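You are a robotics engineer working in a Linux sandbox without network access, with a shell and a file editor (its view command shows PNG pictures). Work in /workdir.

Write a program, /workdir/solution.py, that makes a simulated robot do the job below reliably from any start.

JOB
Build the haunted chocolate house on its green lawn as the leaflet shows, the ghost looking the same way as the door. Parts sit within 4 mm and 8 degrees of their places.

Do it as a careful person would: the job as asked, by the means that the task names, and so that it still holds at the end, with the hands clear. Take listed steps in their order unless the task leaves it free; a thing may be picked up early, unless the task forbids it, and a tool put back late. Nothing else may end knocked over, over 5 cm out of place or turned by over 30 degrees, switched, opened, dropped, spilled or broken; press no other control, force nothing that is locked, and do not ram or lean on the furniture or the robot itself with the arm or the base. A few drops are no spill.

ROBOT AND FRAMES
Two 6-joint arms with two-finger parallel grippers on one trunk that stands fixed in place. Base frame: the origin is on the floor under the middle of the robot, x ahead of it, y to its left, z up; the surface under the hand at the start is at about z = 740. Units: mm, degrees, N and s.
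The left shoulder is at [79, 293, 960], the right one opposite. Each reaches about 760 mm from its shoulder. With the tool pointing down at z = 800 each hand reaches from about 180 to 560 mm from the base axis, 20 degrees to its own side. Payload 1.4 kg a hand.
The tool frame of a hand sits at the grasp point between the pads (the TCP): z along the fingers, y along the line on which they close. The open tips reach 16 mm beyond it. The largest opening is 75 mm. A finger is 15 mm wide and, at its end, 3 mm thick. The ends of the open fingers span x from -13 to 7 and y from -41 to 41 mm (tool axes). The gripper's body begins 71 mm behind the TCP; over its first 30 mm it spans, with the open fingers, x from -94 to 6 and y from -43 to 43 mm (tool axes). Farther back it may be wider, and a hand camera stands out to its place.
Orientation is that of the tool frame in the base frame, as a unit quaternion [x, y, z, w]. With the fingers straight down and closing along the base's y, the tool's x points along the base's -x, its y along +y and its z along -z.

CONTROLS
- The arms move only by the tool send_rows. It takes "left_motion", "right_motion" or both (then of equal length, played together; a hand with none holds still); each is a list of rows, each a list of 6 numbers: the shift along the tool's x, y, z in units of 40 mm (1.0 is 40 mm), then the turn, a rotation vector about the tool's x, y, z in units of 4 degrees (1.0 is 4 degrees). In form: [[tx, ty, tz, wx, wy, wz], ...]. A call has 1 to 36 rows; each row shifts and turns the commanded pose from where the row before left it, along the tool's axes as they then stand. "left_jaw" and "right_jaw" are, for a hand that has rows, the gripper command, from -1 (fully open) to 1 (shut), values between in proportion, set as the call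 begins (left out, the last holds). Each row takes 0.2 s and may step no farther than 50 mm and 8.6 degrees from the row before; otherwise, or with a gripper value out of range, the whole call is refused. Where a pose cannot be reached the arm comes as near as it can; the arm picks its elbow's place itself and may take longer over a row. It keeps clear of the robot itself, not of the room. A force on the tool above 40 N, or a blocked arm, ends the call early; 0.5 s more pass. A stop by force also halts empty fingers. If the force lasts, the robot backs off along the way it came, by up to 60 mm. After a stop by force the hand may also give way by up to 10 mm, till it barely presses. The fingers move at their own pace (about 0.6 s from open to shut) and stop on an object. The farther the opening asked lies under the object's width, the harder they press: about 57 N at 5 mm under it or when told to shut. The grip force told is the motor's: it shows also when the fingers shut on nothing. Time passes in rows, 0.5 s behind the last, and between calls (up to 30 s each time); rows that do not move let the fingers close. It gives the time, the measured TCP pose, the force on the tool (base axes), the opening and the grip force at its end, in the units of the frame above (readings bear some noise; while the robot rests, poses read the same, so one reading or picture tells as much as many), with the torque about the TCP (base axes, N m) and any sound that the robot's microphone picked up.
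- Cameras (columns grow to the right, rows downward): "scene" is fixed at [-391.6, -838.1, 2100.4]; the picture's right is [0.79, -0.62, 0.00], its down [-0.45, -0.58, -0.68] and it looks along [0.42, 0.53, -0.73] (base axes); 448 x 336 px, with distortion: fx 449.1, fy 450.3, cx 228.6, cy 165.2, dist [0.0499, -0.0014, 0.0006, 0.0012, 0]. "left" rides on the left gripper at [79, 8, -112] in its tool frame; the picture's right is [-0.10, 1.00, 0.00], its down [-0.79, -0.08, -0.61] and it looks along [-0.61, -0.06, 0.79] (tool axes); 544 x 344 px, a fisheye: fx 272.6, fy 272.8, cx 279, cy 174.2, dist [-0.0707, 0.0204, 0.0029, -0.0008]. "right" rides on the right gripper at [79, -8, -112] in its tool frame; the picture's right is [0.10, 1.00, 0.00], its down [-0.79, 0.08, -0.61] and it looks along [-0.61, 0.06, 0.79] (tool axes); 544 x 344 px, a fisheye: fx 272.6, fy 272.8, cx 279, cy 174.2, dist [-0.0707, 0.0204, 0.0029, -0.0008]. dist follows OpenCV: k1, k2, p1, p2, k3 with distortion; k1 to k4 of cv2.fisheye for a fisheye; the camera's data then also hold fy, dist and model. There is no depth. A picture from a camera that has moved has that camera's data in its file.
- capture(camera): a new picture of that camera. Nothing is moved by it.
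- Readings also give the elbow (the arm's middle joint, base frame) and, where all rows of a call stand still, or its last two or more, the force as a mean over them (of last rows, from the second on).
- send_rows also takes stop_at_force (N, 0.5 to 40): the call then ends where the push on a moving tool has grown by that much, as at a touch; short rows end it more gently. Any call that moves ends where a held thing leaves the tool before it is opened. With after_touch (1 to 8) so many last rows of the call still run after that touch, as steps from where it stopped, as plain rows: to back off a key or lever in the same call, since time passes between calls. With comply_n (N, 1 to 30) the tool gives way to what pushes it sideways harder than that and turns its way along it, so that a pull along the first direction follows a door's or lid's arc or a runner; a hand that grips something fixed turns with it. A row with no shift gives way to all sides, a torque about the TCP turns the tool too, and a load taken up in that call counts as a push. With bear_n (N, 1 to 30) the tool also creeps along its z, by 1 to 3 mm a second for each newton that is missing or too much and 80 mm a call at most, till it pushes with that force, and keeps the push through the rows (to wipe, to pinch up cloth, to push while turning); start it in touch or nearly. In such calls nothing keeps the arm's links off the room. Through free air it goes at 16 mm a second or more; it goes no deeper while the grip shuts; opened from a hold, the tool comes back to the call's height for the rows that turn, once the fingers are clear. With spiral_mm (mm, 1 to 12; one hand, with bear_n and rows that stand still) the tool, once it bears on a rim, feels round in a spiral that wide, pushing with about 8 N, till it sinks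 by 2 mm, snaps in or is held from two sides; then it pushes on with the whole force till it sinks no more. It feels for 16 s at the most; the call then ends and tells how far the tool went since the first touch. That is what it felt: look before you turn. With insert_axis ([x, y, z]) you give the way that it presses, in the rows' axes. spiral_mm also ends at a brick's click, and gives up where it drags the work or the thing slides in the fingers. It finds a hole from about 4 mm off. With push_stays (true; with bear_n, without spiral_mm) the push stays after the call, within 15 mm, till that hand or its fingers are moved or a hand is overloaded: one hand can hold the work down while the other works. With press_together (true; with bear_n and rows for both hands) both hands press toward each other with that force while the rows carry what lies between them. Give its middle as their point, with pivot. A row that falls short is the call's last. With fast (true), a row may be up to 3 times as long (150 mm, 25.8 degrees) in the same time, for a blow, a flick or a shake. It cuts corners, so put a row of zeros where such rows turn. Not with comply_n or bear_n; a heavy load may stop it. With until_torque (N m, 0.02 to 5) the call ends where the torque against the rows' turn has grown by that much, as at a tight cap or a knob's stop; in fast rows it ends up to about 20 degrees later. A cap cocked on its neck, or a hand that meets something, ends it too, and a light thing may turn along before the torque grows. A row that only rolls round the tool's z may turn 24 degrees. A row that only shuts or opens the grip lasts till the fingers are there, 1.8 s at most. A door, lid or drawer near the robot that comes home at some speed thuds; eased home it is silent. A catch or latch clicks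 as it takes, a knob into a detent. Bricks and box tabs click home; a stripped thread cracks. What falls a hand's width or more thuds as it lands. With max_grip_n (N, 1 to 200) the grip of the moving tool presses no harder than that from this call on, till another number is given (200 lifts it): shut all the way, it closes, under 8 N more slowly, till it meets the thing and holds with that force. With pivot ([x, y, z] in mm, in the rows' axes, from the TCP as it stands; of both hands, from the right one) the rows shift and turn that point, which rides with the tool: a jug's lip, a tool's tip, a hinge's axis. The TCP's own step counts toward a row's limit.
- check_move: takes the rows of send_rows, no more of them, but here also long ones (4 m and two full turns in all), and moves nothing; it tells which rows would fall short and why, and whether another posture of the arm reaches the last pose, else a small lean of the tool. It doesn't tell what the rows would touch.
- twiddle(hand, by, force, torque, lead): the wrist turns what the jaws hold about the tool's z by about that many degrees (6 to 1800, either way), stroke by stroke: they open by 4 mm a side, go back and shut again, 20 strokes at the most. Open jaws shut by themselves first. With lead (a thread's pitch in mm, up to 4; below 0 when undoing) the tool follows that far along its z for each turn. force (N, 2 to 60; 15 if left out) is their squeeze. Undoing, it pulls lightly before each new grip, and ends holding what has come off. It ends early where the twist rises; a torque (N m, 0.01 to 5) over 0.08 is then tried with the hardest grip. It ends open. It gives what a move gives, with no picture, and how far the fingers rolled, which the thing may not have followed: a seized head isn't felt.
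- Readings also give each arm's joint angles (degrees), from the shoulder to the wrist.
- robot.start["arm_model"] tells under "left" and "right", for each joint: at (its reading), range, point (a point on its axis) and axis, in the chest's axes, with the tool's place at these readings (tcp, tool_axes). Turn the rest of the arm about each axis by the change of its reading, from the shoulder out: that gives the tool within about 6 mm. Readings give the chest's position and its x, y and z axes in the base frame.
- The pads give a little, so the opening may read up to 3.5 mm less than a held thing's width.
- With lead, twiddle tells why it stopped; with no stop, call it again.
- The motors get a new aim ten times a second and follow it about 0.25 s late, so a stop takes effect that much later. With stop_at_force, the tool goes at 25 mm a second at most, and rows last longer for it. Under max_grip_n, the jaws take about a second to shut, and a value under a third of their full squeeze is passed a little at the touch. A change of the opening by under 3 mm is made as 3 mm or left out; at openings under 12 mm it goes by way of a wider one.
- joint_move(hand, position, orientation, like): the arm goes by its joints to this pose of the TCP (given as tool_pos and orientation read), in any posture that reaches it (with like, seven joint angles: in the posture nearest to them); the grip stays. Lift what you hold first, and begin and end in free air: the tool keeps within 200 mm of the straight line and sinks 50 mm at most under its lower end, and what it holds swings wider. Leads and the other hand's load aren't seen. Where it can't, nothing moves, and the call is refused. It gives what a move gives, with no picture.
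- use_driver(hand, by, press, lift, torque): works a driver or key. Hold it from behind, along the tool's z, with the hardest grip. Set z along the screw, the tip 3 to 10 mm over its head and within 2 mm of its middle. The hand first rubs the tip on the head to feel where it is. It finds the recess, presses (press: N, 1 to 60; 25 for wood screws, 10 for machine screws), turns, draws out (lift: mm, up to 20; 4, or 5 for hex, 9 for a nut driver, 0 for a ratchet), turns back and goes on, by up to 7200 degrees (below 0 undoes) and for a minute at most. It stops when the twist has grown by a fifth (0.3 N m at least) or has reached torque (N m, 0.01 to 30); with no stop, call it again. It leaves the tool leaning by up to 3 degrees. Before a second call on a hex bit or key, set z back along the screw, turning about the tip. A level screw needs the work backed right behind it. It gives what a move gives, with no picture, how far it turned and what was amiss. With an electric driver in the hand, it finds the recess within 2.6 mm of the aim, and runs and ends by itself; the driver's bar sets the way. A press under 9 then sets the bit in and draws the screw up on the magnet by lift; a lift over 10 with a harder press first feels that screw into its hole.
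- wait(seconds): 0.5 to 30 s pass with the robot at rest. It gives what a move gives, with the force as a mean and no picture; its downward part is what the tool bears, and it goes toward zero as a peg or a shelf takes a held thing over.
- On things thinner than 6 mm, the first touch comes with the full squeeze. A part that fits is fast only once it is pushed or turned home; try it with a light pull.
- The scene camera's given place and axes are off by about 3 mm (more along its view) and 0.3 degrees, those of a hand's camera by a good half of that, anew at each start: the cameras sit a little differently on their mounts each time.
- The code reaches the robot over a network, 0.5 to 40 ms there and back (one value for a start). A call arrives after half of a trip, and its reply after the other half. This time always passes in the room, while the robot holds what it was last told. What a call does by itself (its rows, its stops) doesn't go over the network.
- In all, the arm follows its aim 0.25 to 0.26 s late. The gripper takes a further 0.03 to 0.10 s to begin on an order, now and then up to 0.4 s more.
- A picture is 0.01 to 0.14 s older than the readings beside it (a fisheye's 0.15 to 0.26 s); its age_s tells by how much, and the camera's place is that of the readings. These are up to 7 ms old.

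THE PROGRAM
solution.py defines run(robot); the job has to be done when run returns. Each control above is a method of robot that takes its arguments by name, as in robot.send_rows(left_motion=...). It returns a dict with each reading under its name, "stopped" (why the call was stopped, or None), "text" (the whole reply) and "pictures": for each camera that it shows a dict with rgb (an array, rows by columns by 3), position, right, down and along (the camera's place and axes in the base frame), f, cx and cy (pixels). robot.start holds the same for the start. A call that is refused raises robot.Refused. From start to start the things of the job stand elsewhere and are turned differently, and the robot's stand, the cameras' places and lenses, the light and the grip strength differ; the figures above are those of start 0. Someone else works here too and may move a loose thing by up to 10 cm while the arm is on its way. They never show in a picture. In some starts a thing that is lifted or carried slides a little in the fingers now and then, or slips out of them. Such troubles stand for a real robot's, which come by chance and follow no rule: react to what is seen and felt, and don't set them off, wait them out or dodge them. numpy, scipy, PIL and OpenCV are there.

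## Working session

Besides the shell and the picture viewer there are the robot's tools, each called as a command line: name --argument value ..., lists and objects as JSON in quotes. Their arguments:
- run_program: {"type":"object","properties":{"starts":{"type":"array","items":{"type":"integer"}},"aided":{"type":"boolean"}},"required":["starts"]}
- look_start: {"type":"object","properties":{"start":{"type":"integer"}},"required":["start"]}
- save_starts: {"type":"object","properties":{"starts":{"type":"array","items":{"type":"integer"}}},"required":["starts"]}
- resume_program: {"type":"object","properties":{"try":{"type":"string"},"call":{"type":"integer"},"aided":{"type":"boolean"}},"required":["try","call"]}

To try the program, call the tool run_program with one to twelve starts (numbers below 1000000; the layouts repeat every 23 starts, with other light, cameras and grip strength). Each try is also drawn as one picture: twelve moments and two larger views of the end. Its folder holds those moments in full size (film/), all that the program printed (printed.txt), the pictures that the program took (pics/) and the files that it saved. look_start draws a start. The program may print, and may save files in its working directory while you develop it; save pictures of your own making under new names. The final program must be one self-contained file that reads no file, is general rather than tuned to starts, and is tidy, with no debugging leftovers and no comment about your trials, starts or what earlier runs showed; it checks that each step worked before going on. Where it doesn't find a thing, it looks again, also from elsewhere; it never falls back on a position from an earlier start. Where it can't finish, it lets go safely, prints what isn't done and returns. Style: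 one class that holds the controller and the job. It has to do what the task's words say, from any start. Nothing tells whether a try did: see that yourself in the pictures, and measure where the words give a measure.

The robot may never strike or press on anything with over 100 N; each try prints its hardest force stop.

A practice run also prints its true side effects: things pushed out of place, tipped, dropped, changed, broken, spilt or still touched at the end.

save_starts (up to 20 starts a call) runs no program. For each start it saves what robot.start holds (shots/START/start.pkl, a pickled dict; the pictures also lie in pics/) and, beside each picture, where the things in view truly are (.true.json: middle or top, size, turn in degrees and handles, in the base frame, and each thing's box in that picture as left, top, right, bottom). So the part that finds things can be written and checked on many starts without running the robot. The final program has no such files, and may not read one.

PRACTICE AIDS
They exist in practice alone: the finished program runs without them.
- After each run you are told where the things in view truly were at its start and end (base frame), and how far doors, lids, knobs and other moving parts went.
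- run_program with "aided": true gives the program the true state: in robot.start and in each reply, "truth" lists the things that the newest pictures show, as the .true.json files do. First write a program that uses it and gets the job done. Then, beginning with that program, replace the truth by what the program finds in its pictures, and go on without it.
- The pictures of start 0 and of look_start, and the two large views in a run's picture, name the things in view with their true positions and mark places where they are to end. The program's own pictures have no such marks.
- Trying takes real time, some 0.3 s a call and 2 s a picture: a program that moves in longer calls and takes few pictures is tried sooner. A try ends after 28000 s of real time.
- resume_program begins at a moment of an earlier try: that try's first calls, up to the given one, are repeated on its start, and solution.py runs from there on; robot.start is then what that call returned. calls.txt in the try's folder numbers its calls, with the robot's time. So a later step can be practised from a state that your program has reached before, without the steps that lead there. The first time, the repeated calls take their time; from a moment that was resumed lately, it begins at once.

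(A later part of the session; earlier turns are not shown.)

```bash
cd /workdir && head -c 29000 src/p2*
```

```text
# ---------------------------------------------------------------- the job

RACK = (('tombstone', -28, -96), ('tombstone', 28, -96), ('side wall', 0, -48), ('side wall', 0, 0),
        ('door gable', 0, 48), ('moon gable', 0, 96))
LOOSE = ('roof', 'tower', 'spire', 'ghost', 'pumpkin')
TRAYS = ('lawn', 'block')
ROUND = ('tower', 'spire', 'ghost', 'pumpkin')
LEAFLET_AREA = (620, 960), (-200, 480)
SURVEY = ((560, -330, -20), (330, -330, 20), (330, -60, 30), (580, -60, 20),
          (580, 170, -20), (330, 170, -30), (380, 430, 40), (580, 420, -10))
RESTS = {}

# The leaflet's steps: each part with its place (x, y, z, heading) on the lawn; the spire's is on the tower.
STEPS = (('side wall', (-76, 22, 6, 90)), ('side wall', (26, 22, 6, 90)), ('moon gable', (-25, 63, 6, 0)),
         ('door gable', (-25, -19, 6, 0)), ('roof', (-25, 22, 66, 0)), ('tower', (80, 32, 6, 0)),
         ('spire', (0, 0, 109, 0)), ('tombstone', (-54, -60, 6, 0)), ('tombstone', (-96, -60, 6, 0)),
         ('pumpkin', (28, -56, 6, 0)), ('ghost', (88, -48, 6, 0)))

# What has to come off again before a part can be put right.
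COVERS = {'side wall': 'roof', 'moon gable': 'roof', 'door gable': 'roof', 'tower': 'spire'}

# Half the width and the depth of each tab or peg.
FOOT = {'side wall': (26, 10), 'moon gable': (40, 10), 'door gable': (40, 10), 'tombstone': (13, 10),
        'tower': (20, 10), 'spire': (13.5, 9), 'ghost': (14, 10), 'pumpkin': (11, 10)}

# Grasps: the grasp point, the hand's headings, the width between the pads, the most that they may open beyond it
# and a cost. A tray is pinched by the web between two of its holes.
FACES, EDGES, ALL_ROUND = (0, 180), (90, 270), range(0, 360, 15)
GRASPS = {
    'side wall': [((0, 0, 54), FACES, 8, 24, 0), ((-14, 0, 54), FACES, 8, 24, 0.6), ((14, 0, 54), FACES, 8, 24, 0.6),
                  ((0, 0, 54), EDGES, 72, 3, 4)],
    'moon gable': [((0, 0, 88), FACES, 8, 24, 0)],
    'door gable': [((0, 0, 88), FACES, 8, 24, 0)],
    'tombstone': [((0, 0, 38), FACES, 8, 24, 0), ((0, 0, 47), FACES, 8, 24, 0.7),
                  ((0, 0, 36), EDGES, 30, 24, 0.2)],
    'roof': [((0, 0, 81), EDGES, 19, 24, 0), ((0, 0, 87), FACES, 19, 24, 0.5),
             ((0, 0, 86), (45, 225), 26.5, 24, 1.5), ((0, 0, 86), (135, 315), 26.5, 24, 1.5)],
    'tower': [((0, 0, 100), ALL_ROUND, 40, 24, 0)],
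    'spire': [((0, 0, 22), ALL_ROUND, 46, 24, 0)],
    'ghost': [((0, 0, 33), ALL_ROUND, 31, 24, 0)],
    'pumpkin': [((0, 0, 31), ALL_ROUND, 39.5, 24, 0)],
    'block': [((0, -24, 18), FACES, 39, 5, 0)],
    'lawn': [((46, 32, 16), EDGES, 31, 5, 0.3), ((-54, -39.5, 16), FACES, 32, 5, 0.6),
             ((84.3, -11.6, 16), (5.7, 185.7), 49, 17, 0)],
}
LEANS = range(-72, 73, 8)
GRIP, DRAG_GRIP = 30.0, 45.0
HOPELESS, HANDING_ON, DRAG_COST = 40.0, 3.0, 2.5
RISE, DIP, WEB_DEPTH, FREE_AIR, ARMS_APART = 14.0, 5.0, 7.5, 16.0, 14.0
DIP_STEPS = np.c_[np.sin(np.arange(1, 13) * np.pi / 3) * np.linspace(1.2, 2.4, 12), np.linspace(2.5, -4, 12)]
WIGGLE = np.array([(0, 2, 0, 0, 0, 1), (-2, 0, 0, 0, -1, 0), (0, -2, 0, 0, 0, -1), (2, 0, 0, 0, 1, 0), (0, 1, 0, 0, 0, -1),
                   (-1, 0, 0, 0, 1, 0), (0, -1, 0, 0, 0, 1), (1, 0, 0, 0, -1, 0), (0, 0, 0, 0, 0, 0)])
ATTEMPTS = 12
WAY_STEPS = np.array([0, 7, 15, 25, 36, 50, 65, 82, 100, 125])
AROUND = turn(Z, np.arange(0, 360, 30))[:, :3, 0]
BEARINGS = box((-1, 0, 1), (-1, 1), (-1, 0.3, 2))
# How far the shoulder lifts at the start and at the end of a way, and how steeply.
ARCHES = [(0, 0, 1)] + [(*lifts, steepness) for steepness in (1, 3) for lifts in
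                        ((10, 10), (22, 10), (10, 22), (22, 22), (36, 22), (22, 36), (36, 36), (55, 55))]
READY, PARKED = np.array([[0.0, 5.0, 85.0, 65.0, 90.0, 0.0], [-55.0, -15.0, 115.0, 80.0, 90.0, 0.0]])
# The shifts (x, y, heading) that a tray may be dragged by, and the cost of a step to a neighbouring one.
MOVES = np.stack(np.mgrid[-280:81:20, -240:241:20, -180:181:10], -1)
MOVE_COST = length(np.stack(np.mgrid[-1:2, -1:2, -1:2], -1) * [0.12, 0.12, 0.15])
ROW = np.array([40, 40, 40, 4, 4, 4])

FACE = np.array([(-5.5, -13, 43), (5.5, -13, 43), (0, -14.7, 33)])
FACINGS = np.arange(-180, 180, 2.0)
DRIFT = np.array([1.3, 1.3, 1.8, 0.25, 0.25, 0.22])
JOLT = np.array([4, 4, 4, 1, 1, 1])
# Errors that all of a thing's outline shares: in its pose, in the width of its edges (pixels) and in its size.
OUTLINE_ERROR = np.array([0.12, 0.12, 0.12, 0.1, 0.1, 0.1, 0.3, 0.008])


def spread(*deviations):
    return np.diag(np.square(deviations, dtype=float))


def foot_ends(kind, tool):
    """The two ends of a tab or peg, either of which may go into the hole first, and the lean that lowers it by DIP."""
    half = FOOT[kind][0]
    heading = np.degrees(np.arctan2(-tool[0, 1], tool[1, 1])) if kind in ROUND else 0
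    return turn(Z, heading + np.array([0, 180])) @ shift(half), np.degrees(np.arcsin(min(DIP / (2 * half), 0.2)))


def list_grasps(kind):
    """All grasps of a thing, with the tool's pose in its frame. On a tray the fingertips reach into its holes."""
    grasps, tip = [], skin(gripper_bodies(0.0)[-1], 2.0)
    tools = turn(Y, LEANS) @ DOWN
    for tool, points in zip(tools, apply(tools, tip)) if kind in TRAYS else ():
        sunk = points[points[:, 2] < points[:, 2].min() + WEB_DEPTH]
        tool[:3, 3] = -(sunk[:, 0].min() + sunk[:, 0].max()) / 2, 0, -sunk[:, 2].max()
    for point, headings, width, spare, cost in GRASPS.get(kind, ()):
        for heading, (lean, tool) in itertools.product(headings, zip(LEANS, tools)):
            grasps.append(Record(point=point, pose=shift(*point) @ turn(Z, heading) @ tool, width=width, spare=spare,
                                 cost=cost + (lean / 35) ** 2 + 9 * (kind in TRAYS and lean > 0), failures=0))
    return grasps


class Builder:
    """Finds the parts, moves the arms and builds the house."""

    def __init__(self, robot):
        self.robot = robot
        self.reply = robot.start
        self.frames = []
        self.covariance = np.zeros((0, 0))
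        self.arms = {hand: self.add_arm(hand) for hand in SIDE}
        self.watcher, self.resting, self.edge = None, True, 340.0
        self.things = []
        self.lawn, self.block, self.leaflet, self.tips = map(self.add_thing, (*TRAYS, 'leaflet', 'fingertips'))
        for kind, x, y in RACK:
            self.add_thing(kind, self.block, shift(x, y, 8), spread(0.4, 0.4, 0.1, 0.4, 0.1, 0.3))
        for kind in LOOSE:
            self.add_thing(kind)
        self.parts, self.block_home = [], None
        for kind, spot in STEPS:
            part = next(thing for thing in self.things if thing.kind == kind and thing.spot is None)
            part.base, part.spot = self.parts[-1] if kind == 'spire' else self.lawn, spot
            self.parts.append(part)

    # ------------------------------------------------------------ what is known: a tree of uncertain frames

    def add_frame(self, parent, pose, covariance, **more):
        size = len(self.covariance)
        frame = Record(parent=parent, pose=pose, span=slice(size, size + 6), arm=None)
        vars(frame).update(more)
        self.covariance = np.pad(self.covariance, (0, 6))
        self.covariance[frame.span, frame.span] = covariance
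        self.frames.append(frame)
        return frame

    def add_arm(self, hand):
        """An arm with its errors. At the start they leave the tool's place as it is read."""
        tool = self.read_tool(hand)
        arm = Record(hand=hand, command=tool, joints=arm_joints(hand, tool), offsets=np.zeros(6), held=None, grasp=None,
                     gap=self.reply[hand + '_finger_gap'], table=np.array([5.0, 0.26, -0.45], np.float32), parked=False)
        arm.mount = between(tool, self.camera_pose(self.reply['pictures'][hand]))
        arm.mount[:3, 3] = CAMERA_PLACE * [1, SIDE[hand], 1]
        arm.base = self.add_frame(None, np.eye(4), spread(3.5, 3.5, 3, 0.3, 0.7, 0.3))
        arm.chain = self.add_frame(arm.base, np.eye(4), spread(0.6, 1, 0.6, 3.2, 1.8, 1.8), arm=arm)
        arm.flange = self.add_frame(arm.chain, shift(1, 0, -3), spread(2.5, 2.5, 3.5, 0.4, 0.4, 0.4))
        arm.tool = self.add_frame(arm.flange, np.eye(4), spread(*DRIFT))
        arm.camera = self.add_frame(arm.tool, arm.mount, spread(1.4, 1.4, 1.8, 0.17, 0.17, 0.17))
        pose, rates = self.relative(None, arm.chain)
        change, first = np.eye(len(self.covariance)), arm.base.span.start
        change[first:first + 3, first + 3:] = -pose[:3, :3] @ rates[:3, first + 3:]
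        self.covariance = change @ self.covariance @ change.T
        return arm

    def add_thing(self, kind, parent=None, pose=None, covariance=0.0):
        thing = self.add_frame(parent, pose, covariance, kind=kind, number=len(self.things), shape=MODELS[kind],
                               support=0.0, shown=0, missed=False, attempts=0, face=np.zeros(len(FACINGS)),
                               grasps=list_grasps(kind), base=None, spot=None)
        self.things.append(thing)
        return thing

    def read_tool(self, hand):
        pose = shift(*self.reply[hand + '_tool_pos'])
        pose[:3, :3] = Rotation.from_quat(self.reply[hand + '_orientation']).as_matrix()
        return pose

    @staticmethod
    def camera_pose(picture):
        pose = shift(*picture['position'])
        pose[:3, :3] = Rotation.from_matrix(np.array([picture[k] for k in ('right', 'down', 'along')]).T).as_matrix()
        return pose

    def locate(self, frame):
        """A frame's pose in the room, and the small step in the room's axes that each error gives it."""
        if frame is None:
            return np.eye(4), np.zeros((6, len(self.covariance)))
        pose, rates = self.locate(frame.parent)
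        if frame.arm:
            arm = frame.arm
            *joints, pose = pose @ np.array(arm_frames(arm.hand, arm.joints + arm.offsets))
            rates[:, frame.span] = np.transpose([adjoint(joint)[:, 3 + axis] for joint, axis in zip(joints, JOINT_AXES)])
            rates[:, frame.span] *= joint_signs(arm.hand)
        else:
            pose = pose @ frame.pose
            rates[:, frame.span] = adjoint(pose)
        return pose, rates

    def place(self, frame):
        if frame is None:
            return np.eye(4)
        own = arm_frames(frame.arm.hand, frame.arm.joints + frame.arm.offsets)[-1] if frame.arm else frame.pose
        return self.place(frame.parent) @ own

    def relative(self, base, frame):
        """A frame's pose in another, and the small step in its own axes that each error gives it."""
        (base_pose, base_rates), (pose, rates) = self.locate(base), self.locate(frame)
        return between(base_pose, pose), adjoint(np.linalg.inv(pose)) @ (rates - base_rates)

    def known(self, frame):
        return frame is None or (frame.pose is not None and self.known(frame.parent))

    def family(self, thing):
        return [thing] + [member for child in self.things if child.parent is thing for member in self.family(child)]

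    def correct(self, errors):
        for frame in self.frames:
            if frame.arm:
                frame.arm.offsets = frame.arm.offsets + errors[frame.span]
            elif frame.pose is not None and errors[frame.span].any():
                frame.pose = frame.pose @ as_pose(errors[frame.span])

    def remember(self):
        return ([(frame.parent, frame.pose) for frame in self.frames], [arm.offsets for arm in self.arms.values()],
                self.covariance.copy())

    def restore(self, memory):
        for frame, (parent, pose) in zip(self.frames, memory[0]):
            frame.parent, frame.pose = parent, pose
        for arm, offsets in zip(self.arms.values(), memory[1]):
            arm.offsets = offsets
        self.covariance = memory[2].copy()

    def loosen(self, frame, covariance):
        self.covariance[frame.span, frame.span] += covariance

    def renew(self, frame, kept, covariance):
        """Keeps a part of a frame's error, given as a matrix, and adds a new one."""
        self.covariance[frame.span] = kept @ self.covariance[frame.span]
        self.covariance[:, frame.span] = self.covariance[:, frame.span] @ kept.T
        self.loosen(frame, covariance)

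    def reset(self, frame, parent, pose, covariance):
        frame.parent, frame.pose = parent, pose
        self.renew(frame, np.zeros((6, 6)), covariance)

    def hand_over(self, thing, parent):
        """Makes a thing move with another frame from now on."""
        thing.pose, rates = self.relative(parent, thing)
        thing.parent = parent
        change = np.eye(len(self.covariance))
        change[thing.span] = rates
        self.covariance = change @ self.covariance @ change.T

    def follow(self, arm, joints):
        """Takes new joint readings. The part of the arm's error that holds for one posture fades as the arm moves."""
        moved = length(joints - arm.joints)
        kept = np.exp(-moved / 60) * (0.7 + 0.3 * np.exp(-moved))
        arm.joints = joints
        arm.tool.pose = as_pose(kept * as_step(arm.tool.pose))
        self.renew(arm.tool, kept * np.eye(6), spread(*DRIFT) * (1 - kept ** 2))

    def take_readings(self, reply):
        self.reply = reply
        for arm in self.arms.values():
            arm.gap = reply[arm.hand + '_finger_gap']
            self.follow(arm, arm_joints(arm.hand, self.read_tool(arm.hand)))

    def body(self, arm, joints):
        """An arm in a posture, as models with their poses."""
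        frames = arm.base.pose @ np.array(arm_frames(arm.hand, joints + arm.offsets))
        frames[-1] = self.tool_at(arm, joints)
        return [(shape, frames[k]) for k, shape in LINKS.items()] + [(gripper(round(arm.gap)), frames[-1])]

    # ------------------------------------------------------------ seeing

    def make_view(self, arm, picture):
        """A picture with the odds of each colour, and the parts of the robot that may hide something in it."""
        other, camera = self.arms[OTHER[arm.hand]], self.place(arm.camera)
        screens = [(gripper(round(arm.gap)), self.place(arm.tool))] + self.body(other, other.joints)
        rgb = picture['rgb'].astype(np.float32)
        view = Record(arm=arm, joints=arm.joints, lens=picture, rgb=rgb,
                      screens=[(shape, between(camera, pose)) for shape, pose in screens])
        shade = shades(cv2.GaussianBlur(rgb, (0, 0), 0.8))
        view.table = self.table_shade(view, shade)
        shade -= view.table
        odds = np.stack([likeness(shade, colour) ** 7 / COLOUR_VOLUME[colour] for colour in COLOUR.values()])
        view.odds = odds / (odds.sum(0) + 2.0)
        return view

    def table_shade(self, view, shade):
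        """The commonest light wooden shade where the table should show; it gives the picture's exposure and cast."""
        height, width = shade.shape[:2]
        pixels = np.stack(np.meshgrid(np.arange(4, width, 8), np.arange(4, height, 8)), -1).reshape(-1, 2)
        rays, camera = to_rays(view.lens, pixels), self.place(view.arm.camera)
        heading = rays @ camera[:3, :3].T
        spots = camera[:3, 3] + heading * ((TABLE - camera[2, 3]) / np.minimum(heading[:, 2], -0.01))[:, None]
        values = shade[pixels[:, 1], pixels[:, 0]]
        bare = ((np.abs(spots[:, 0] - 450) < 250) & (np.abs(spots[:, 1]) < 650) & (rays[:, 2] > 0.55)
                & np.isinf(self.cast(view, rays)[0]) & (values[:, 1] > 0.05) & (values[:, 2] < -0.25) & (values[:, 0] > 4.3))
        if bare.sum() >= 20:
            values = values[bare]
            alike = length((values[:, None, 1:] - values[:, 1:]) / (0.03, 0.05)) < 1
            values = values[alike[alike.sum(1).argmax()]]
            view.arm.table = np.r_[np.percentile(values[:, 0], 70), values[:, 1:].mean(0)].astype(np.float32)
        return view.arm.table

    def cast(self, view, rays):
        """The depth, the colour and the number of the thing that each ray meets first (-1: none, or the robot)."""
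        camera = self.place(view.arm.camera)
        depth = np.min([first_hits(shape, pose, rays)[0] for shape, pose in view.screens], 0)
        colour, owner = np.where(np.isinf(depth), -1, COLOUR['black']), np.full(len(rays), -1)
        for number, thing in enumerate(self.things):
            if self.known(thing):
                reach, piece = first_hits(thing.shape, between(camera, self.place(thing)), rays)
                nearer = reach < depth
                depth[nearer], colour[nearer], owner[nearer] = reach[nearer], thing.shape.colours[piece[nearer]], number
        return depth, colour, owner

    @staticmethod
    def framed(view, pixels):
        inside = ((pixels > 5) & (pixels < np.array(view.rgb.shape[1::-1]) - 6)).all(-1)
        return inside & (length(pixels - (view.lens['cx'], view.lens['cy'])) < 268)

    def outline(self, view, things, spacing=4.0):
        """The points where the picture should show a border between two colours on these things."""
        camera, parts = self.place(view.arm.camera), []
        for thing in things:
            pose = between(camera, self.place(thing))
            points, pixels, normals, piece, crease = contour(thing.shape, pose, view.lens, spacing)
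            wall = ((pixels - to_pixels(view.lens, apply(pose, points - [0, 0, 10]))) * normals).sum(1)
            parts.append((np.full(len(points), thing.number), points, pixels, normals, crease, wall,
                          thing.shape.colours[piece], length(apply(pose, points))))
        owner, points, pixels, normals, crease, wall, inner, depth = map(np.concatenate, zip(*parts))
        framed = self.framed(view, pixels) & (inner != COLOUR['wood'])
        framed &= (inner != COLOUR['hole']) | (wall < 0.3) | (wall > 2.5)  # a sliver of a hole's wall blurs its rim
        line = Record(owner=owner, crease=crease, points=points, pixels=pixels, normals=normals, inner=inner, depth=depth)
        line = self.select(line, framed)
        probes = line.pixels + np.array([-2.0, 0.7, 2.5])[:, None, None] * line.normals
        depth, colour, owner = (values.reshape(3, -1) for values in self.cast(view, to_rays(view.lens, probes.reshape(-1, 2))))
        line.outer = np.where(colour[2] == COLOUR['wood'], -1, colour[2])
        own = (owner[0] == line.owner) & (colour[0] == line.inner)
        free = ((colour[1:] != line.inner) & ((depth[1:] > line.depth - 3) | (owner[1:] == line.owner))).all(0)
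        free = np.where(line.crease, (owner[2] == line.owner) & (np.abs(depth[1] - line.depth) < 3), free)
        alike = (line.inner == COLOUR['grey']) & (line.outer == COLOUR['hole'])
        return self.select(line, own & free & ~alike & (colour[1] == colour[2]) & (colour[2] != COLOUR['black']))

    @staticmethod
    def select(line, chosen):
        return Record(**{name: values[chosen] for name, values in vars(line).items()})

    def members(self, view, line):
        """For each thing on an outline: the thing, its points' places in the outline, its pose and its error rates."""
        for number in np.unique(line.owner):
            thing = self.things[number]
            yield (thing, line.owner == number, *self.relative(view.arm.camera, thing))

    def align(self, view, line):
        """Searches the likely errors, the most telling first, for those that lay an outline on its colours.

        Returns them with the match (up to 1).
        """
        line = self.select(line, np.unique(np.linspace(0, len(line.owner) - 1, 120).astype(int)))
        rates = np.zeros((len(line.owner), 2, len(self.covariance)))
        for _, own, pose, errors in self.members(view, line):
            rates[own] = pixel_rates(view.lens, pose, line.points[own]) @ errors
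        across = (rates * line.normals[..., None]).sum(1)
        sizes, shapes = np.linalg.eigh(across @ self.covariance @ across.T)
        sizes, shapes = np.sqrt(np.maximum(sizes[:-7:-1], 1e-9)), shapes[:, :-7:-1]
        modes = self.covariance @ across.T @ shapes / sizes
        moves, sizes = rates @ modes, sizes / np.sqrt(len(shapes))
        hollow = line.inner == COLOUR['hole']
        colour, normals = np.where(hollow, line.outer, line.inner), np.where(hollow[:, None], -line.normals, line.normals)
        height, width = view.rgb.shape[:2]

        def match(amounts, apart):
            pixels = line.pixels + np.einsum('pak,nk->npa', moves, amounts)
            total = 0
            for offset in (-apart, -apart / 2, apart / 2, apart):
                column, row = np.moveaxis(np.rint(pixels + offset * normals).astype(int), -1, 0)
                total = total - np.sign(offset) * view.odds[colour, row.clip(0, height - 1), column.clip(0, width - 1)]
            return total.mean(1) / 2 - 0.006 * (amounts ** 2).sum(1)

        amounts = np.zeros(len(sizes))
        rough = float(np.clip(1.5 * sizes[2], 3, 10))
        for pair, apart, span in (([0, 1], rough, 3.3), ([2, 3], rough, 3.0), ([0, 1], 4, 1.0), ([4, 5], 3, 3.0),
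                                  ([2, 3], 3, 1.0), ([0, 1], 3, 0.3)):
            counts = np.minimum(span * sizes[pair] / (apart / 3), 22).astype(int)
            trials = np.tile(amounts, ((2 * counts + 1).prod(), 1))
            trials[:, pair] += list(itertools.product(*(np.linspace(-span, span, 2 * n + 1) * (n > 0) for n in counts)))
            amounts = trials[match(trials, apart).argmax()]
        return modes @ amounts, match(amounts[None], 3)[0]

    def fit(self, view, things):
        """Updates everything with the edges of these things. Returns the share of their outline that was met."""
        for thing in things:
            thing.support, thing.shown = 0.0, 0
        line = self.outline(view, things)
        if len(line.owner) < 10:
            return 0.0
        errors, _ = self.align(view, line)
        self.correct(errors)
        size = len(errors)
        for reach in (6, 3, 2):
            line = self.outline(view, things)
            if len(line.owner) < 10:
                return 0.0
            misses, quality = find_edges(view, line.pixels, line.normals, line.inner, line.outer, reach)
            members = []
            for thing, own, pose, rates in self.members(view, line):
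                across = (pixel_rates(view.lens, pose, line.points[own]) * line.normals[own, :, None]).sum(1)
                nearer = across[:, :3] @ (np.linalg.inv(pose)[:3, 3] - thing.shape.middle) * (thing.kind not in TRAYS)
                members.append((thing, own, across, rates, np.c_[across, np.ones(len(across)), nearer] * OUTLINE_ERROR))
            left, change = misses.copy(), np.zeros(size)
            for tolerance in (reach / 2, reach / 3, reach / 5):
                weights = np.where(quality > 0.08, quality, 0) / (1 + (left / tolerance) ** 2) ** 2 / 0.35 ** 2
                information, pull = np.zeros((size, size)), np.zeros(size)
                for _, own, across, rates, biases in members:
                    weighted, common = across.T * weights[own], biases.T * weights[own]
                    weighted -= weighted @ biases @ np.linalg.solve(np.eye(len(common)) + common @ biases, common)
                    information += rates.T @ weighted @ across @ rates
                    pull += rates.T @ weighted @ misses[own]
                after = np.linalg.solve(np.eye(size) + self.covariance @ information, self.covariance)
                change = after @ (pull + information @ errors) - errors
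                for _, own, across, rates, _ in members:
                    left[own] = misses[own] - across @ rates @ change
            self.correct(change)
            errors = errors + change
        self.covariance = (after + after.T) / 2
        met = (quality > 0.12) & (np.abs(left) < 1.0)
        for thing, own, *_ in members:
            thing.support, thing.shown = met[own].mean(), own.sum()
        view.fits = getattr(view, 'fits', []) + [(line, misses, quality, left)]
        return met.mean()

    def try_fit(self, view, thing, enough):
        """Fits a thing and all that it carries; keeps the result only if enough of the outline is met."""
        memory = self.remember()
        support = self.fit(view, self.family(thing))
        if support < enough:
            self.restore(memory)
        return support

    def calibrate(self, view):
        """Finds how the camera sits on its hand from the open fingertips in its picture."""
        without_tips = Record(**dict(vars(view), screens=[(dark(gripper_bodies(OPEN, 2.0)[:-2]), view.screens[0][1])]))
        self.reset(self.tips, view.arm.tool, np.eye(4), spread(0.7, 0.2, 0.7, 0.3, 0.3, 0.3))
        self.try_fit(without_tips, self.tips, 0.5)
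        self.reset(self.tips, None, None, 0.0)

    def read_face(self, view, ghost):
        """Adds up, for every way that the ghost may look, how dark the places of its eyes and mouth are."""
        pose = between(self.place(view.arm.camera), self.place(ghost))
        spots = apply(turn(Z, FACINGS), FACE)
        outward = unit(spots * [1, 1, 0]) @ pose[:3, :3].T
        seen = apply(pose, spots)
        depth, _, owner = self.cast(view, unit(seen).reshape(-1, 3))
        facing = -(unit(seen) * outward).sum(-1)
        weight = np.clip(4 * facing - 0.6, 0, 1) * (owner == ghost.number).reshape(facing.shape)
        bright = cv2.GaussianBlur(shades(view.rgb)[..., 0], (0, 0), max(0.5, 350 / length(pose[:3, 3])))
        above, centre, below = (sample(bright, to_pixels(view.lens, apply(pose, spots + [0, 0, z]))) for z in (5.5, 0, -5.5))
        weight *= self.framed(view, to_pixels(view.lens, seen))
        ghost.face += (weight * (np.clip(np.minimum(above, below) - centre, 0, 0.8) - 0.04)).sum(1)

    def candidates(self, thing, views):
        """Poses on the table at which the thing's colours show in these views, the best first."""
        members = [(member.shape, between(self.place(thing), self.place(member))) for member in self.family(thing)]
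        inside = np.vstack([apply(pose, (corners + corners.mean(0)) / 2) for shape, pose in members
                            for corners, colour in shape.pieces[:shape.bodies] if colour != 'wood'])
        corners = np.vstack([apply(pose, shape.corners) for shape, pose in members])
        colours = sorted({colour for shape, _ in members for colour in shape.colours} - {COLOUR['wood']})
        thing.pose = None
        maps = []
        for view in views:
            self.follow(view.arm, view.joints)
            rows, columns = np.mgrid[1:view.rgb.shape[0]:3, 1:view.rgb.shape[1]:3]
            pixels = np.c_[columns.ravel(), rows.ravel()]
            _, colour, _ = self.cast(view, to_rays(view.lens, pixels))
            bare = ((colour < 0) & (length(pixels - (view.lens['cx'], view.lens['cy'])) < 268)).reshape(rows.shape)
            odds = cv2.blur(view.odds[colours].sum(0), (3, 3))[rows, columns]
            maps.append((np.linalg.inv(self.place(view.arm.camera)), view.lens, np.pad(np.dstack([odds * bare, bare]),
                                                                                       ((1, 1), (1, 1), (0, 0)))))
        found = []
        for rest in RESTS.get(thing.kind, [np.eye(4)]):
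            inner, outer = apply(rest, inside), apply(rest, corners)
            inner = inner[np.linspace(0, len(inner) - 1, 16).astype(int)]
            outer = outer[(outer @ AROUND.T).argmax(0)]
            outer = outer * [1, 1, 0] + [0, 0, inner[:, 2].mean()] + AROUND * (8 + 0.2 * (outer * AROUND).sum(1))[:, None]
            stride = 0.22 * np.ptp(outer[:, :2], axis=0).min() if thing.kind in ROUND else 0.12 * np.ptp(outer[:, :2], axis=0).min()
            area = LEAFLET_AREA if thing is self.leaflet else WORK_AREA
            grid = np.stack(np.meshgrid(np.arange(*area[0], stride), np.arange(*area[1], stride), TABLE), -1).reshape(-1, 3)
            for yaw in self.yaws(thing, rest, 30):
                points = (grid[:, None] + apply(turn(Z, yaw), np.vstack([inner, outer]))).astype(np.float32)
                total = sum(sample(image.astype(np.float32), (to_pixels(lens, apply(camera.astype(np.float32), points)) + 2) / 3)
                            for camera, lens, image in maps)
                within, without = total[:, :len(inner)].sum(1), total[:, len(inner):].sum(1)
                score = within[:, 0] / (within[:, 1] + 0.3 * len(inner)) - without[:, 0] / (without[:, 1] + 1)
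                found += [(score[k], shift(*grid[k]) @ turn(Z, yaw), rest, stride) for k in np.argsort(-score)[:40]]
        best = []
        for score, stand, rest, stride in sorted(found, key=lambda entry: -entry[0]):
            if score > 0.08 and all(length((stand - other)[:3, 3]) > 3 * stride or rest is not other_rest
                                    for other, other_rest, _ in best):
                best.append((stand, rest, stride))
        return best[:4]

    def yaws(self, thing, rest, step):
        if thing is self.leaflet:
            return np.arange(-120, -59, step)
        upright = rest[2, 2] > 0.99
        return np.arange(0, 1 if thing.kind in ROUND and upright else 180 if thing.kind == 'roof' and upright el
```

```bash
cd /workdir && tail -c +28850 src/p2.py; cat src/p3.py
```

```text
p)
        upright = rest[2, 2] > 0.99
        return np.arange(0, 1 if thing.kind in ROUND and upright else 180 if thing.kind == 'roof' and upright else 360, step)

    def suppose(self, thing, stand, rest, stride):
        """Puts a thing on the table in the mind, about a stride from where it may be."""
        spin = 0 if thing.kind in ROUND and rest[2, 2] > 0.99 else 7
        carry = adjoint(np.linalg.inv(rest))
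        self.reset(thing, None, stand @ rest, carry @ spread(stride, stride, 0.3, 0.1, 0.1, spin) @ carry.T)
        thing.face = np.zeros(len(FACINGS))

    def seek(self, thing, views):
        """Finds a thing on the table in these views. It stays unknown unless its outline is met well."""
        thing.parent, thing.pose = None, np.eye(4)
        guesses = self.candidates(thing, views)
        blank, best = self.remember(), (0.0, None)
        for stand, rest, stride in guesses:
            self.suppose(thing, stand, rest, stride)
            sizes = []
            for view in views:
                self.follow(view.arm, view.joints)
                sizes.append(len(self.outline(view, self.family(thing)).owner))
            ranked = [views[k] for k in np.argsort(sizes)[::-1] if sizes[k] >= 12]
            if not ranked:
                continue
            self.follow(ranked[0].arm, ranked[0].joints)
            matches = []
            for yaw in self.yaws(thing, rest, 15):
                self.suppose(thing, shift(*stand[:3, 3]) @ turn(Z, yaw), rest, stride)
                line = self.outline(ranked[0], self.family(thing), spacing=7.0)
                if len(line.owner) >= 6:
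                    errors, match = self.align(ranked[0], line)
                    matches.append((match, thing.pose @ as_pose(errors[thing.span] * [1, 1, 0, 0, 0, 1]) if rest[2, 2] > 0.99
                                    else thing.pose))
            for _, pose in sorted(matches, key=lambda entry: -entry[0])[:3]:
                self.suppose(thing, pose @ np.linalg.inv(rest), rest, stride)
                met = shown = 0
                for view in ranked[:5]:
                    self.follow(view.arm, view.joints)
                    support = self.try_fit(view, thing, 0.55)
                    count = sum(member.shown for member in self.family(thing))
                    met, shown = met + support * count, shown + count
                if met / (shown + 8) > best[0]:
                    best = met / (shown + 8), self.remember()
                self.restore(blank)
            self.restore(blank)
            if best[0] > 0.7:
                break
        thing.trust = best[0]
        if best[0] > 0.5:
            self.restore(best[1])
            thing.missed = False
        else:
            self.restore(blank)
        self.take_readings(self.reply)
        return thing.pose is not None

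    def find_edge(self, views):
        """Finds where the table begins: before that the pictures show something else, or nothing."""
        xs = np.arange(WORK_AREA[0][0], 400, 3.0)
        grid = np.stack(np.meshgrid(xs, np.arange(-400, 501, 10.0), TABLE), -1)[:, :, 0]
        votes = np.full(grid.shape[:2], -0.02)
        for view in views:
            self.follow(view.arm, view.joints)
            rays = unit(apply(np.linalg.inv(self.place(view.arm.camera)), grid))
            pixels = to_pixels(view.lens, rays)
            bare = self.framed(view, pixels) & (self.cast(view, rays.reshape(-1, 3))[1] < 0).reshape(votes.shape)
            votes += bare * (sample(view.odds[COLOUR['table']], pixels) - 0.3)
        self.take_readings(self.reply)
        feet = [apply(thing.pose, thing.shape.corners)[:, 0].min() for thing in self.things
                if thing.parent is None and thing.pose is not None]
        self.edge = min(xs[np.cumsum(votes.sum(0)).argmin()] + 3, *feet)

    def look(self, arm, trusting=False):
        """Takes a picture at rest and follows every thing that it should show.

        A trusting look refines what another has just made sure of.
        """
        if not self.resting:
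            self.take_readings(self.robot.wait(seconds=0.5))
            self.resting = True
        view = self.make_view(arm, self.robot.capture(camera=arm.hand)['pictures'][arm.hand])
        for thing in self.things:
            if thing is not self.leaflet and self.known(thing) and (thing.parent is None or self.in_hand(thing)):
                self.try_fit(view, thing, 0.45) if trusting else self.track(view, thing)
        return view

    def in_hand(self, thing):
        return any(thing is arm.held for arm in self.arms.values())

    def track(self, view, thing):
        """Fits a thing where it was, or where it has slid if that meets clearly more of its outline."""
        before, family = self.remember(), self.family(thing)
        support = self.try_fit(view, thing, 0.45)
        seen = [(member.support, member.shown) for member in family]
        if any(member.shown for member in family) and support < 0.85:
            steady, enough = self.remember(), max(0.6, support + 0.12)
            self.restore(before)
            self.loosen(thing, self.slack(thing))
            self.loosen(view.arm.tool, spread(*JOLT) * (thing is self.lawn))
            slid = self.try_fit(view, thing, enough)
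            if slid >= enough:
                support = slid
            else:
                self.restore(steady)
                for member, values in zip(family, seen):
                    member.support, member.shown = values
        if thing is self.lawn and thing.shown > 60:
            thing.missed = thing.support < 0.45
        elif support >= 0.45 or thing is not self.lawn and sum(member.shown for member in family) > 25:
            thing.missed = support < 0.45
        for member in family:
            if member.kind == 'ghost' and member.support >= 0.45 and support >= 0.45:
                self.read_face(view, member)

    def slack(self, thing):
        """How a thing may have slid or leaned: on the table, between the fingers or in its place."""
        if thing.parent is None:
            axes = np.kron(np.eye(2), thing.pose[:3, :3].T)
            return axes @ spread(6, 6, 0, 0, 0, 0 if thing.kind in ROUND else 4) @ axes.T
        if self.in_hand(thing):
            axes = adjoint(np.linalg.inv(thing.pose))
            return axes @ spread(1.5, 0.3, 1.5, 0.3, 4, 0.3) @ axes.T + spread(0, 0, 4, 0, 0, 0)
        return spread(2, 5, 2, 2, 3, 2) if thing.kind == 'roof' else spread(1, 1, 3, 3, 3, 0.3)

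    # ------------------------------------------------------------ planning

    def joints_for(self, arm, tools):
        """The joint readings at which the tool truly has these poses."""
        nominal = np.linalg.inv(arm.base.pose) @ tools @ np.linalg.inv(arm.flange.pose @ arm.tool.pose)
        return arm_joints(arm.hand, nominal) - arm.offsets

    def tool_at(self, arm, joints):
        return arm.base.pose @ arm_frames(arm.hand, joints + arm.offsets)[-1] @ arm.flange.pose @ arm.tool.pose

    def obstacles(self, *without):
        """All that stands about, as models with their poses."""
        left_out = {member.number for thing in (*without, *(arm.held for arm in self.arms.values())) if thing
                    for member in self.family(thing)}
        found = [(LEAFLET_SPACE if thing is self.leaflet else thing.shape, self.place(thing))
                 for thing in self.things if self.known(thing) and thing.number not in left_out]
        if self.leaflet.pose is None:
            found.append((UNSEEN_LEAFLET, np.eye(4)))
        if self.lawn.pose is None or self.block.pose is None:
            found.append((UNSEEN_SPACE, shift(z=50 * (self.lawn.pose is None and len(self.family(self.lawn)) > 3))))
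        return found + [(ROBOT_TRUNK, np.eye(4)), (BACK_CORNERS, shift(self.edge))]

    def table_room(self, thing, poses, shares=(1,)):
        """The room about a thing's foot at these poses on the table, to what else stands there and to its edge."""
        (near, far), (right, left) = WORK_AREA
        grid = np.stack(np.meshgrid(np.arange(near, far, 4.0), np.arange(right, left, 4.0), TABLE + np.array([3, 16])), -1)
        room = distances(self.obstacles(thing) + [(DROP, shift(self.edge - 9))], grid).min(-1)
        points = apply(poses, np.vstack([rim(thing.shape) * share for share in shares]))
        return sample(np.pad(room, 1, constant_values=-FAR), (points[..., :2] - (near, right)) / 4 + 1).min(-1)

    def bulk(self, thing, pose):
        """A thing at a pose as obstacles to the fingers; they may reach into a tray's holes."""
        return [(member.shape, pose @ between(self.place(thing), self.place(member)))
                for member in self.family(thing) if member.kind not in TRAYS]

    @staticmethod
    def load(arm):
        """Points on what a hand holds, in the tool frame."""
        return apply(arm.held.pose, SKINS[arm.held.kind]) if arm.held else NO_LOAD

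    def clearance(self, arm, joints, gap, obstacles, load=NO_LOAD):
        """The room left about the arm and its load in each of these postures."""
        frames = arm.base.pose @ np.array(arm_frames(arm.hand, joints + arm.offsets))
        elbow, bend, wrist = frames[2:5, :, :3, 3]
        links = np.stack([(elbow + bend) / 2, (elbow + 3 * bend) / 4, bend, wrist, wrist + 40 * frames[4, :, :3, 0]], 1)
        room = np.minimum(distances(obstacles, links), links[..., 2] - TABLE).min(1) - 42
        return np.minimum(room, hand_room(self.tool_at(arm, joints), gap, obstacles, load))

    def way_out(self, arm, tool, gap, obstacles, load=NO_LOAD, upright=False):
        """The best straight way from a pose into free air, as its cost and its shift; None if there is none."""
        up, back = np.array([0, 0, 1.0]), -tool[:3, 2]
        aside = np.vstack([0.2 * AROUND[::3], 0.6 * AROUND])
        headings = unit(np.vstack([up, back, up + back, up + aside] if not upright else [up]))
        poses = np.tile(tool, (len(headings), len(WAY_STEPS), 1, 1))
        poses[..., :3, 3] += headings[:, None] * WAY_STEPS[:, None]
        joints = self.joints_for(arm, poses)
        reached = np.minimum.accumulate(joint_room(joints), axis=1) > 1
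        if not reached.any():
            return None
        clear = np.full(reached.shape, -FAR)
        clear[reached] = self.clearance(arm, joints[reached], gap, obstacles, load)
        ways = []
        for heading, room, postures in zip(headings, clear, joints):
            safe = np.minimum.accumulate(room) > min(room[0], 3) - 0.4
            for k in np.flatnonzero(safe & (room >= FREE_AIR) & (WAY_STEPS >= 35)):
                cost = (6 / (room[1:k + 1].clip(0, 12) + 1)).sum() / 5 + 1 - heading[2] + abs(WAY_STEPS[k] - 65) / 150
                ways.append((cost, heading * WAY_STEPS[k], postures[k]))
        for cost, way, posture in sorted(ways, key=lambda way: way[0])[:25]:
            if self.in_free_air(arm, posture, gap, obstacles, load):
                return cost, way
        return None

    def in_free_air(self, arm, posture, gap, obstacles, load):
        """Whether the shoulder can lift the hand clear of everything from here."""
        lifted = posture - np.outer([0, 2, 4, 7, 10, 14, 19], [0, 1, 0, 0, 0, 0])
        return self.clearance(arm, lifted, gap, obstacles, load).min() >= FREE_AIR - 2

    def opening(self, arm, thing, pose, grasp):
        """The opening that leaves the fingers most room about a thing at this pose, and that room."""
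        joints, others = self.joints_for(arm, pose @ grasp.pose)[None], self.obstacles(thing)
        own = self.bulk(thing, pose)
        gaps = np.unique(np.minimum(grasp.width + np.minimum([24, 16, 10, 6], grasp.spare), OPEN))
        rooms = [min(self.clearance(arm, joints, gap, others)[0] - 1.5, self.clearance(arm, joints, gap, own)[0] + 0.5,
                     (gap - grasp.width) / 2) + gap / 100 for gap in gaps]
        if self.clearance(arm, joints, grasp.width, others)[0] < 2.5:
            return gaps[-1], 0.0
        return gaps[np.argmax(rooms)], max(rooms)

    def dip_room(self, arm, thing, pose, grasp):
        """For either end of a part's foot, the room left to the hand and its joints while that end dips into the hole."""
        ends, lean = foot_ends(thing.kind, grasp.pose)
        dips = np.array([shift(z=z) @ pose @ ends @ shift(x) @ turn(Y, lean) for x, z in ((-2, 13), (2, 6))])
        tools = (dips @ np.linalg.inv(ends) @ grasp.pose).reshape(4, 4, 4)
        joints, others = self.joints_for(arm, tools), self.obstacles(thing)
        room = np.minimum(hand_room(tools, grasp.width, [entry for entry in others if entry[0] is not self.lawn.shape]),
                          self.clearance(arm, np.nan_to_num(joints), grasp.width, others) + 5)
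        return np.minimum(room, 2 * joint_room(joints) + 3).reshape(2, 2).min(0)

    def berth(self, arm, thing, pose, grasp, placing):
        """How a hand comes to a thing at this pose and leaves, empty and loaded; None if it can't."""
        tool = pose @ grasp.pose
        joint_margin = joint_room(self.joints_for(arm, tool))
        if not joint_margin > 2:
            return None
        gap, room = self.opening(arm, thing, pose, grasp)
        if room < 1.5:
            return None
        inserting = placing and thing.kind in FOOT and pose[2, 3] > TABLE + 3
        dipping = self.dip_room(arm, thing, pose, grasp).max() if inserting else FAR
        if dipping < 2.5:
            return None
        others, dragged = self.obstacles(thing), thing.kind in TRAYS
        empty = self.way_out(arm, tool, gap, others + self.bulk(thing, pose), upright=dragged)
        loaded = empty if dragged else empty and self.way_out(arm, shift(z=RISE) @ tool, grasp.width, others,
                                                              apply(np.linalg.inv(grasp.pose), SKINS[thing.kind]))
        if not loaded:
            return None
        sight = np.linspace((tool @ arm.mount)[:3, 3], tool[:3, 3] - [0, 0, 0 if dragged else 15], 40)[:-4]
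        hidden = distances(others, sight).min() < 0
        eaves = hand_room(tool, gap, [entry for entry in others if entry[0] is MODELS['roof']], floor=False)
        crowding = 20 / np.clip(min(eaves, dipping), 2, 14)
        return Record(gap=gap, empty=empty[1], loaded=loaded[1],
                      cost=3 / room + 8 / joint_margin + empty[0] + loaded[0] + 2 * hidden + crowding)

    def plan(self, thing, path, goals, margin=3.0):
        """The best hand and grasp to take a thing along a path and on to one of the goals; None if there is none."""
        grasps, options = thing.grasps, []
        poses = np.array([grasp.pose for grasp in grasps])
        for arm in self.arms.values():
            tools = np.array([*path, *goals])[:, None] @ poses
            rooms = np.minimum(*(joint_room(self.joints_for(arm, shift(z=z) @ tools)) for z in (0, 2 * RISE)))
            first, last = rooms[:len(path)].min(0), rooms[len(path):]
            for goal, k in zip(*np.nonzero(np.minimum(first, last) > margin)):
                cost = grasps[k].cost + grasps[k].failures + 0.3 * arm.parked
                options.append((cost + 8 / first[k] + 8 / last[goal, k], cost, arm.hand, k, goal))
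        berths, plans, tried = {}, [], set()
        for _, cost, hand, k, goal in sorted(options):
            arm, ends = self.arms[hand], []
            if len(plans) >= 14 or len(berths) > 400 or plans and len(berths) > 160:
                break
            if (hand, k) in tried:
                continue
            for end, placing in ((goals[goal], True), (path[0], False)):
                key = hand, placing, np.round(end @ poses[k], 1).tobytes()
                if key not in berths:
                    berths[key] = self.berth(arm, thing, end, grasps[k], placing)
                if not berths[key]:
                    break
                ends.append(berths[key])
            else:
                tried.add((hand, k))
                postures = self.joints_for(arm, path @ poses[k])
                if self.clearance(arm, postures, grasps[k].width, self.obstacles(thing))[1:].min(initial=FAR) > 6:
                    cost += ends[0].cost + ends[1].cost
                    plans.append(Record(arm=arm, thing=thing, grasp=grasps[k], start=ends[1], cost=cost))
        return min(plans, key=lambda plan: plan.cost, default=None)

    def strain(self, thing, poses, costs=0.0, obstacles=()):
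        """A rough cost of holding a thing at these poses, by pose, arm and grasp; grasps that come to the same are one."""
        grasps = np.array([grasp.pose for grasp in thing.grasps])
        useful = np.isfinite(costs + np.zeros(len(grasps)))
        strain = np.full((len(poses), 2, len(grasps)), HOPELESS)
        tools = np.array(poses)[:, None] @ grasps[useful]
        free = (distances(obstacles, apply(tools, HAND_BACK[:, :3])) - HAND_BACK[:, 3]).min(-1) > 12 if obstacles else 1
        for k, arm in enumerate(self.arms.values()):
            strain[:, k, useful] = 10 / (free * joint_room(self.joints_for(arm, tools)) - 4).clip(10 / HOPELESS)
        headings = 1 if thing.kind in ('door gable', 'ghost') else len(GRASPS[thing.kind][0][1])
        return (strain + costs).reshape(len(poses), -1, headings, len(LEANS)).min(2).reshape(len(poses), -1)

    def grasp_costs(self, thing, pose):
        """What each grasp costs, with the room that it leaves to the hand among the parts on the lawn."""
        built = self.bulk(self.lawn, self.lawn.pose) + [(self.lawn.shape, self.lawn.pose)]
        rooms = [hand_room(pose @ grasp.pose, grasp.width + 8, built) if grasp.cost < 5 else 0 for grasp in thing.grasps]
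        return np.array([grasp.cost + 8 / (min(room, 12) - 2) if room > 3 else np.inf
                         for grasp, room in zip(thing.grasps, rooms)])

    def effort(self, lawns, blocks):
        """How hard the steps left would be for each pose of the lawn, and each of the block while the gables are taken."""
        memory, total = self.remember(), np.zeros((len(lawns), len(blocks)))
        for thing in self.parts_left():
            seat = self.seats(thing)[0]
            goal, racked = self.place(thing.base) @ seat, thing.parent is self.block
            placing = self.strain(thing, lawns @ between(self.lawn.pose, goal), self.grasp_costs(thing, goal),
                                  self.obstacles(thing, self.lawn) if thing.kind == 'tombstone' else ())
            if self.known(thing):
                taking = self.strain(thing, blocks @ thing.pose if racked and 'gable' in thing.kind else [self.place(thing)])
                placing = placing[:, None] + taking.clip(max=HOPELESS if racked else HANDING_ON)
                total += placing.min(-1).clip(max=HOPELESS)
            thing.parent, thing.pose = thing.base, seat
        self.restore(memory)
        return total

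    def drag_path(self, tray, cost_at):
        """The poses along which to drag a tray to where the given cost and the way cost least; one pose if it stays."""
        poses = turn(Z, MOVES[..., 2]) @ shift(*-tray.pose[:3, 3]) @ tray.pose
        poses[..., :3, 3] = tray.pose[:3, 3] + MOVES * [1, 1, 0]
        here = tuple(np.argwhere(~MOVES.any(-1))[0])
        room = self.table_room(tray, poses.reshape(-1, 4, 4)).reshape(poses.shape[:3])
        free = room > min(9, room[here] - 1)
        free[free] = self.strain(tray, poses[free], [np.inf if grasp.cost > 1.2 else 0 for grasp in tray.grasps]).min(1) < 8
        free[here] = True
        regions, _ = ndimage.label(free, np.ones((3, 3, 3)))
        ends = (regions == regions[here]) & ~(MOVES % (40, 40, 20) if tray is self.lawn else 0 * MOVES).any(-1)
        costs, crowding = np.full(room.shape, np.inf), 1 / room.clip(3, 30) - 1 / 30
        costs[ends] = cost_at(poses[ends]) + 20 * crowding[ends]
        costs[here] -= DRAG_COST
        ahead = costs
        for _ in range(40):
            onward = ndimage.grey_erosion(ahead, structure=-MOVE_COST, mode='constant', cval=np.inf) + 3 * crowding
            ahead = np.where(free, np.minimum(costs, onward), np.inf)
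        path, ahead = [here], np.pad(ahead, 1, constant_values=np.inf)
        while costs[path[-1]] > ahead[tuple(np.add(path[-1], 1))]:
            onward = ahead[tuple(slice(k, k + 3) for k in path[-1])] + np.where(MOVE_COST > 0, MOVE_COST, np.inf)
            path.append(tuple(np.add(path[-1], np.unravel_index(onward.argmin(), onward.shape)) - 1))
        return poses[tuple(np.transpose(path))]

    def other_arm(self, arm):
        """The other arm, with what it holds, as obstacles."""
        other = self.arms[OTHER[arm.hand]]
        held = [(other.held.shape, self.place(other.held))] if other.held else []
        return grown(self.body(other, other.joints) + held, ARMS_APART)

    def route(self, arm, start, goal, more=()):
        """Postures from one in free air to another, over an arch as high as the things between them need.

        Returns the room that it has to spare with them.
        """
        obstacles, load = [*self.obstacles(), *self.other_arm(arm), *more], self.load(arm)
        best, lift = (-np.inf, None), np.eye(6)[1]
        for first, second, steepness in ARCHES:
            corners = [start, *[start - first * lift] * steepness, *[goal - second * lift] * steepness, goal]
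            path = BPoly(np.array(corners)[:, None], [0, 1])(np.linspace(0, 1, 41))
            if joint_room(path[1:-1]).min() >= min(0, *joint_room(path[[0, -1]])):
                room = self.clearance(arm, path, arm.gap, obstacles, load)
                spots = self.tool_at(arm, path)[:, :3, 3]
                needed = np.minimum(*(min(room[end], FREE_AIR) - 3 + 0.12 * length(spots - spots[end]) for end in (0, -1)))
                best = max(best, ((room - needed.clip(max=25)).min(), path), key=lambda entry: entry[0])
                if best[0] >= 0:
                    break
        return best

    # ------------------------------------------------------------ moving

    def play(self, arm, postures, gap=None, pressing=False, **options):
        """Sends one row for each posture, and takes the readings. Returns how far the tool trails, in its own axes."""
        poses = [arm.command, *arm_frames(arm.hand, np.array(postures))[-1]]
        rows = [(as_step(between(*pair)) / ROW).tolist() for pair in zip(poses, poses[1:])]
        if not np.isfinite(rows).all():
            raise RuntimeError('a pose is out of reach')
        self.resting = arm.parked = False
        if gap is not None:
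            options[arm.hand + '_jaw'] = float(np.clip(1 - 2 * gap / OPEN, -1, 1))
        for first in range(0, len(rows), 36):
            self.take_readings(self.robot.send_rows(**{arm.hand + '_motion': rows[first:first + 36]}, **options))
            arm.command, tool = poses[min(first + 36, len(rows))], self.read_tool(arm.hand)
            if self.reply['stopped'] or 'out of reach' in self.reply['text']:
                arm.command = tool
                raise RuntimeError('the arm was stopped')
            lag = as_step(between(arm.command, tool))
            if length(lag[:3]) > (50 if pressing else 16):
                raise RuntimeError('the arm is held back')
        if not pressing:
            arm.command = arm.command @ as_pose(0.3 * lag.clip(-JOLT, JOLT))
        return lag

    def posture(self, arm):
        return arm_joints(arm.hand, arm.command)

    @staticmethod
    def paced(arm, path, speed=1.0):
        """Postures a row apart along a path, gentle at both ends. At speed 1 a row is 40 mm or 8 degrees."""
        if not np.isfinite(path).all():
            raise RuntimeError('a pose is out of reach')
        poses = arm_frames(arm.hand, path)[-1]
        steps = np.array([as_step(between(*pair)) for pair in zip(poses, poses[1:])])
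        sizes = length(steps[:, :3]) / 40, length(steps[:, 3:]) / 8, np.abs(np.diff(path, axis=0)).max(1) / 9
        run = np.r_[0, np.cumsum(np.max(sizes, 0) + 1e-6)]
        for count in itertools.count(1):
            pace = np.minimum(np.minimum(np.arange(count), np.arange(count)[::-1]) + 1, 3) / 3
            if pace.sum() * speed >= run[-1]:
                return list(np.transpose([np.interp(np.cumsum(pace) / pace.sum() * run[-1], run, column)
                                          for column in path.T]))

    def straight(self, arm, start, end, speed):
        """Postures a row apart on the straight line between two poses of the tool."""
        step = as_step(between(start, end))
        poses = np.array([start @ as_pose(share * step) for share in np.linspace(0, 1, 12)])
        return self.paced(arm, self.joints_for(arm, poses), speed)

    def slide(self, arm, tool, speed=0.5, **options):
        postures = self.straight(arm, self.tool_at(arm, self.posture(arm)), tool, speed)
        return self.play(arm, postures + postures[-1:], **options)

    def lead(self, arm, aim, tolerance, spot=np.eye(4)):
        """Leads a spot on the held thing, or else the tool, by sight to where aim() wants it."""
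        frame = arm.held or arm.tool
        for _ in range(5):
            goal = aim()
            miss = between(goal, self.place(frame) @ spot)[:3, 3]
            if (np.abs(miss) < tolerance).all():
                return
            if length(miss) < 6:
                arm.command = self.read_tool(arm.hand)
            self.slide(arm, goal @ between(self.place(frame) @ spot, self.place(arm.tool)), 0.4)
            self.look_holding(arm) if arm.held else self.look(arm)

    def relax(self, arm):
        """Takes the command back to where the tool is, so that it presses on nothing."""
        lag = self.play(arm, self.paced(arm, np.array([self.posture(arm), arm.joints]), 0.4), pressing=True)
        if length(lag[:3]) > 10:
            arm.command = self.read_tool(arm.hand)

    def leave(self, arm):
        """Takes the hand, with what it holds, into free air."""
        load, start = self.load(arm), self.posture(arm)
        obstacles, tool = self.obstacles(), self.tool_at(arm, start)
        if self.in_free_air(arm, start, arm.gap, obstacles, load):
            return
        raised = shift(z=RISE * (self.clearance(arm, start[None], arm.gap, obstacles, load)[0] < 1)) @ tool
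        way = self.way_out(arm, raised, arm.gap, obstacles, load)
        end = shift(*(way[1] if way else unit([0, 0, 1] - tool[:3, 2]) * 30)) @ raised
        postures = self.straight(arm, tool, raised, 0.25) + self.straight(arm, raised, end, 0.5)
        if self.watcher and self.clearance(arm, np.array(postures), arm.gap, self.other_arm(arm), load).min() < 8:
            self.park(self.watcher)
        self.play(arm, postures)

    def travel(self, arm, joints, gap=None, alone=True):
        """Brings an arm to a posture in free air, as a rule with the other arm out of its way."""
        self.watcher = None
        if alone:
            self.park(self.arms[OTHER[arm.hand]])
        self.leave(arm)
        best = -9, None
        for stops in ((), (READY,), (PARKED,)):
            postures = [self.posture(arm), *stops, joints]
            spares, paths = zip(*(self.route(arm, *ends) for ends in zip(postures, postures[1:])))
            best = max(best, (min(spares) - 3 * len(stops), paths), key=lambda entry: entry[0])
            if best[0] >= -3:
                break
        if best[1] is None:
            raise RuntimeError('there is no clear way')
        postures = [posture for path in best[1] for posture in self.paced(arm, path)]
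        self.play(arm, postures + postures[-1:], gap)

    def park(self, arm):
        if not arm.parked:
            self.travel(arm, PARKED, alone=False)
            arm.parked = True
```

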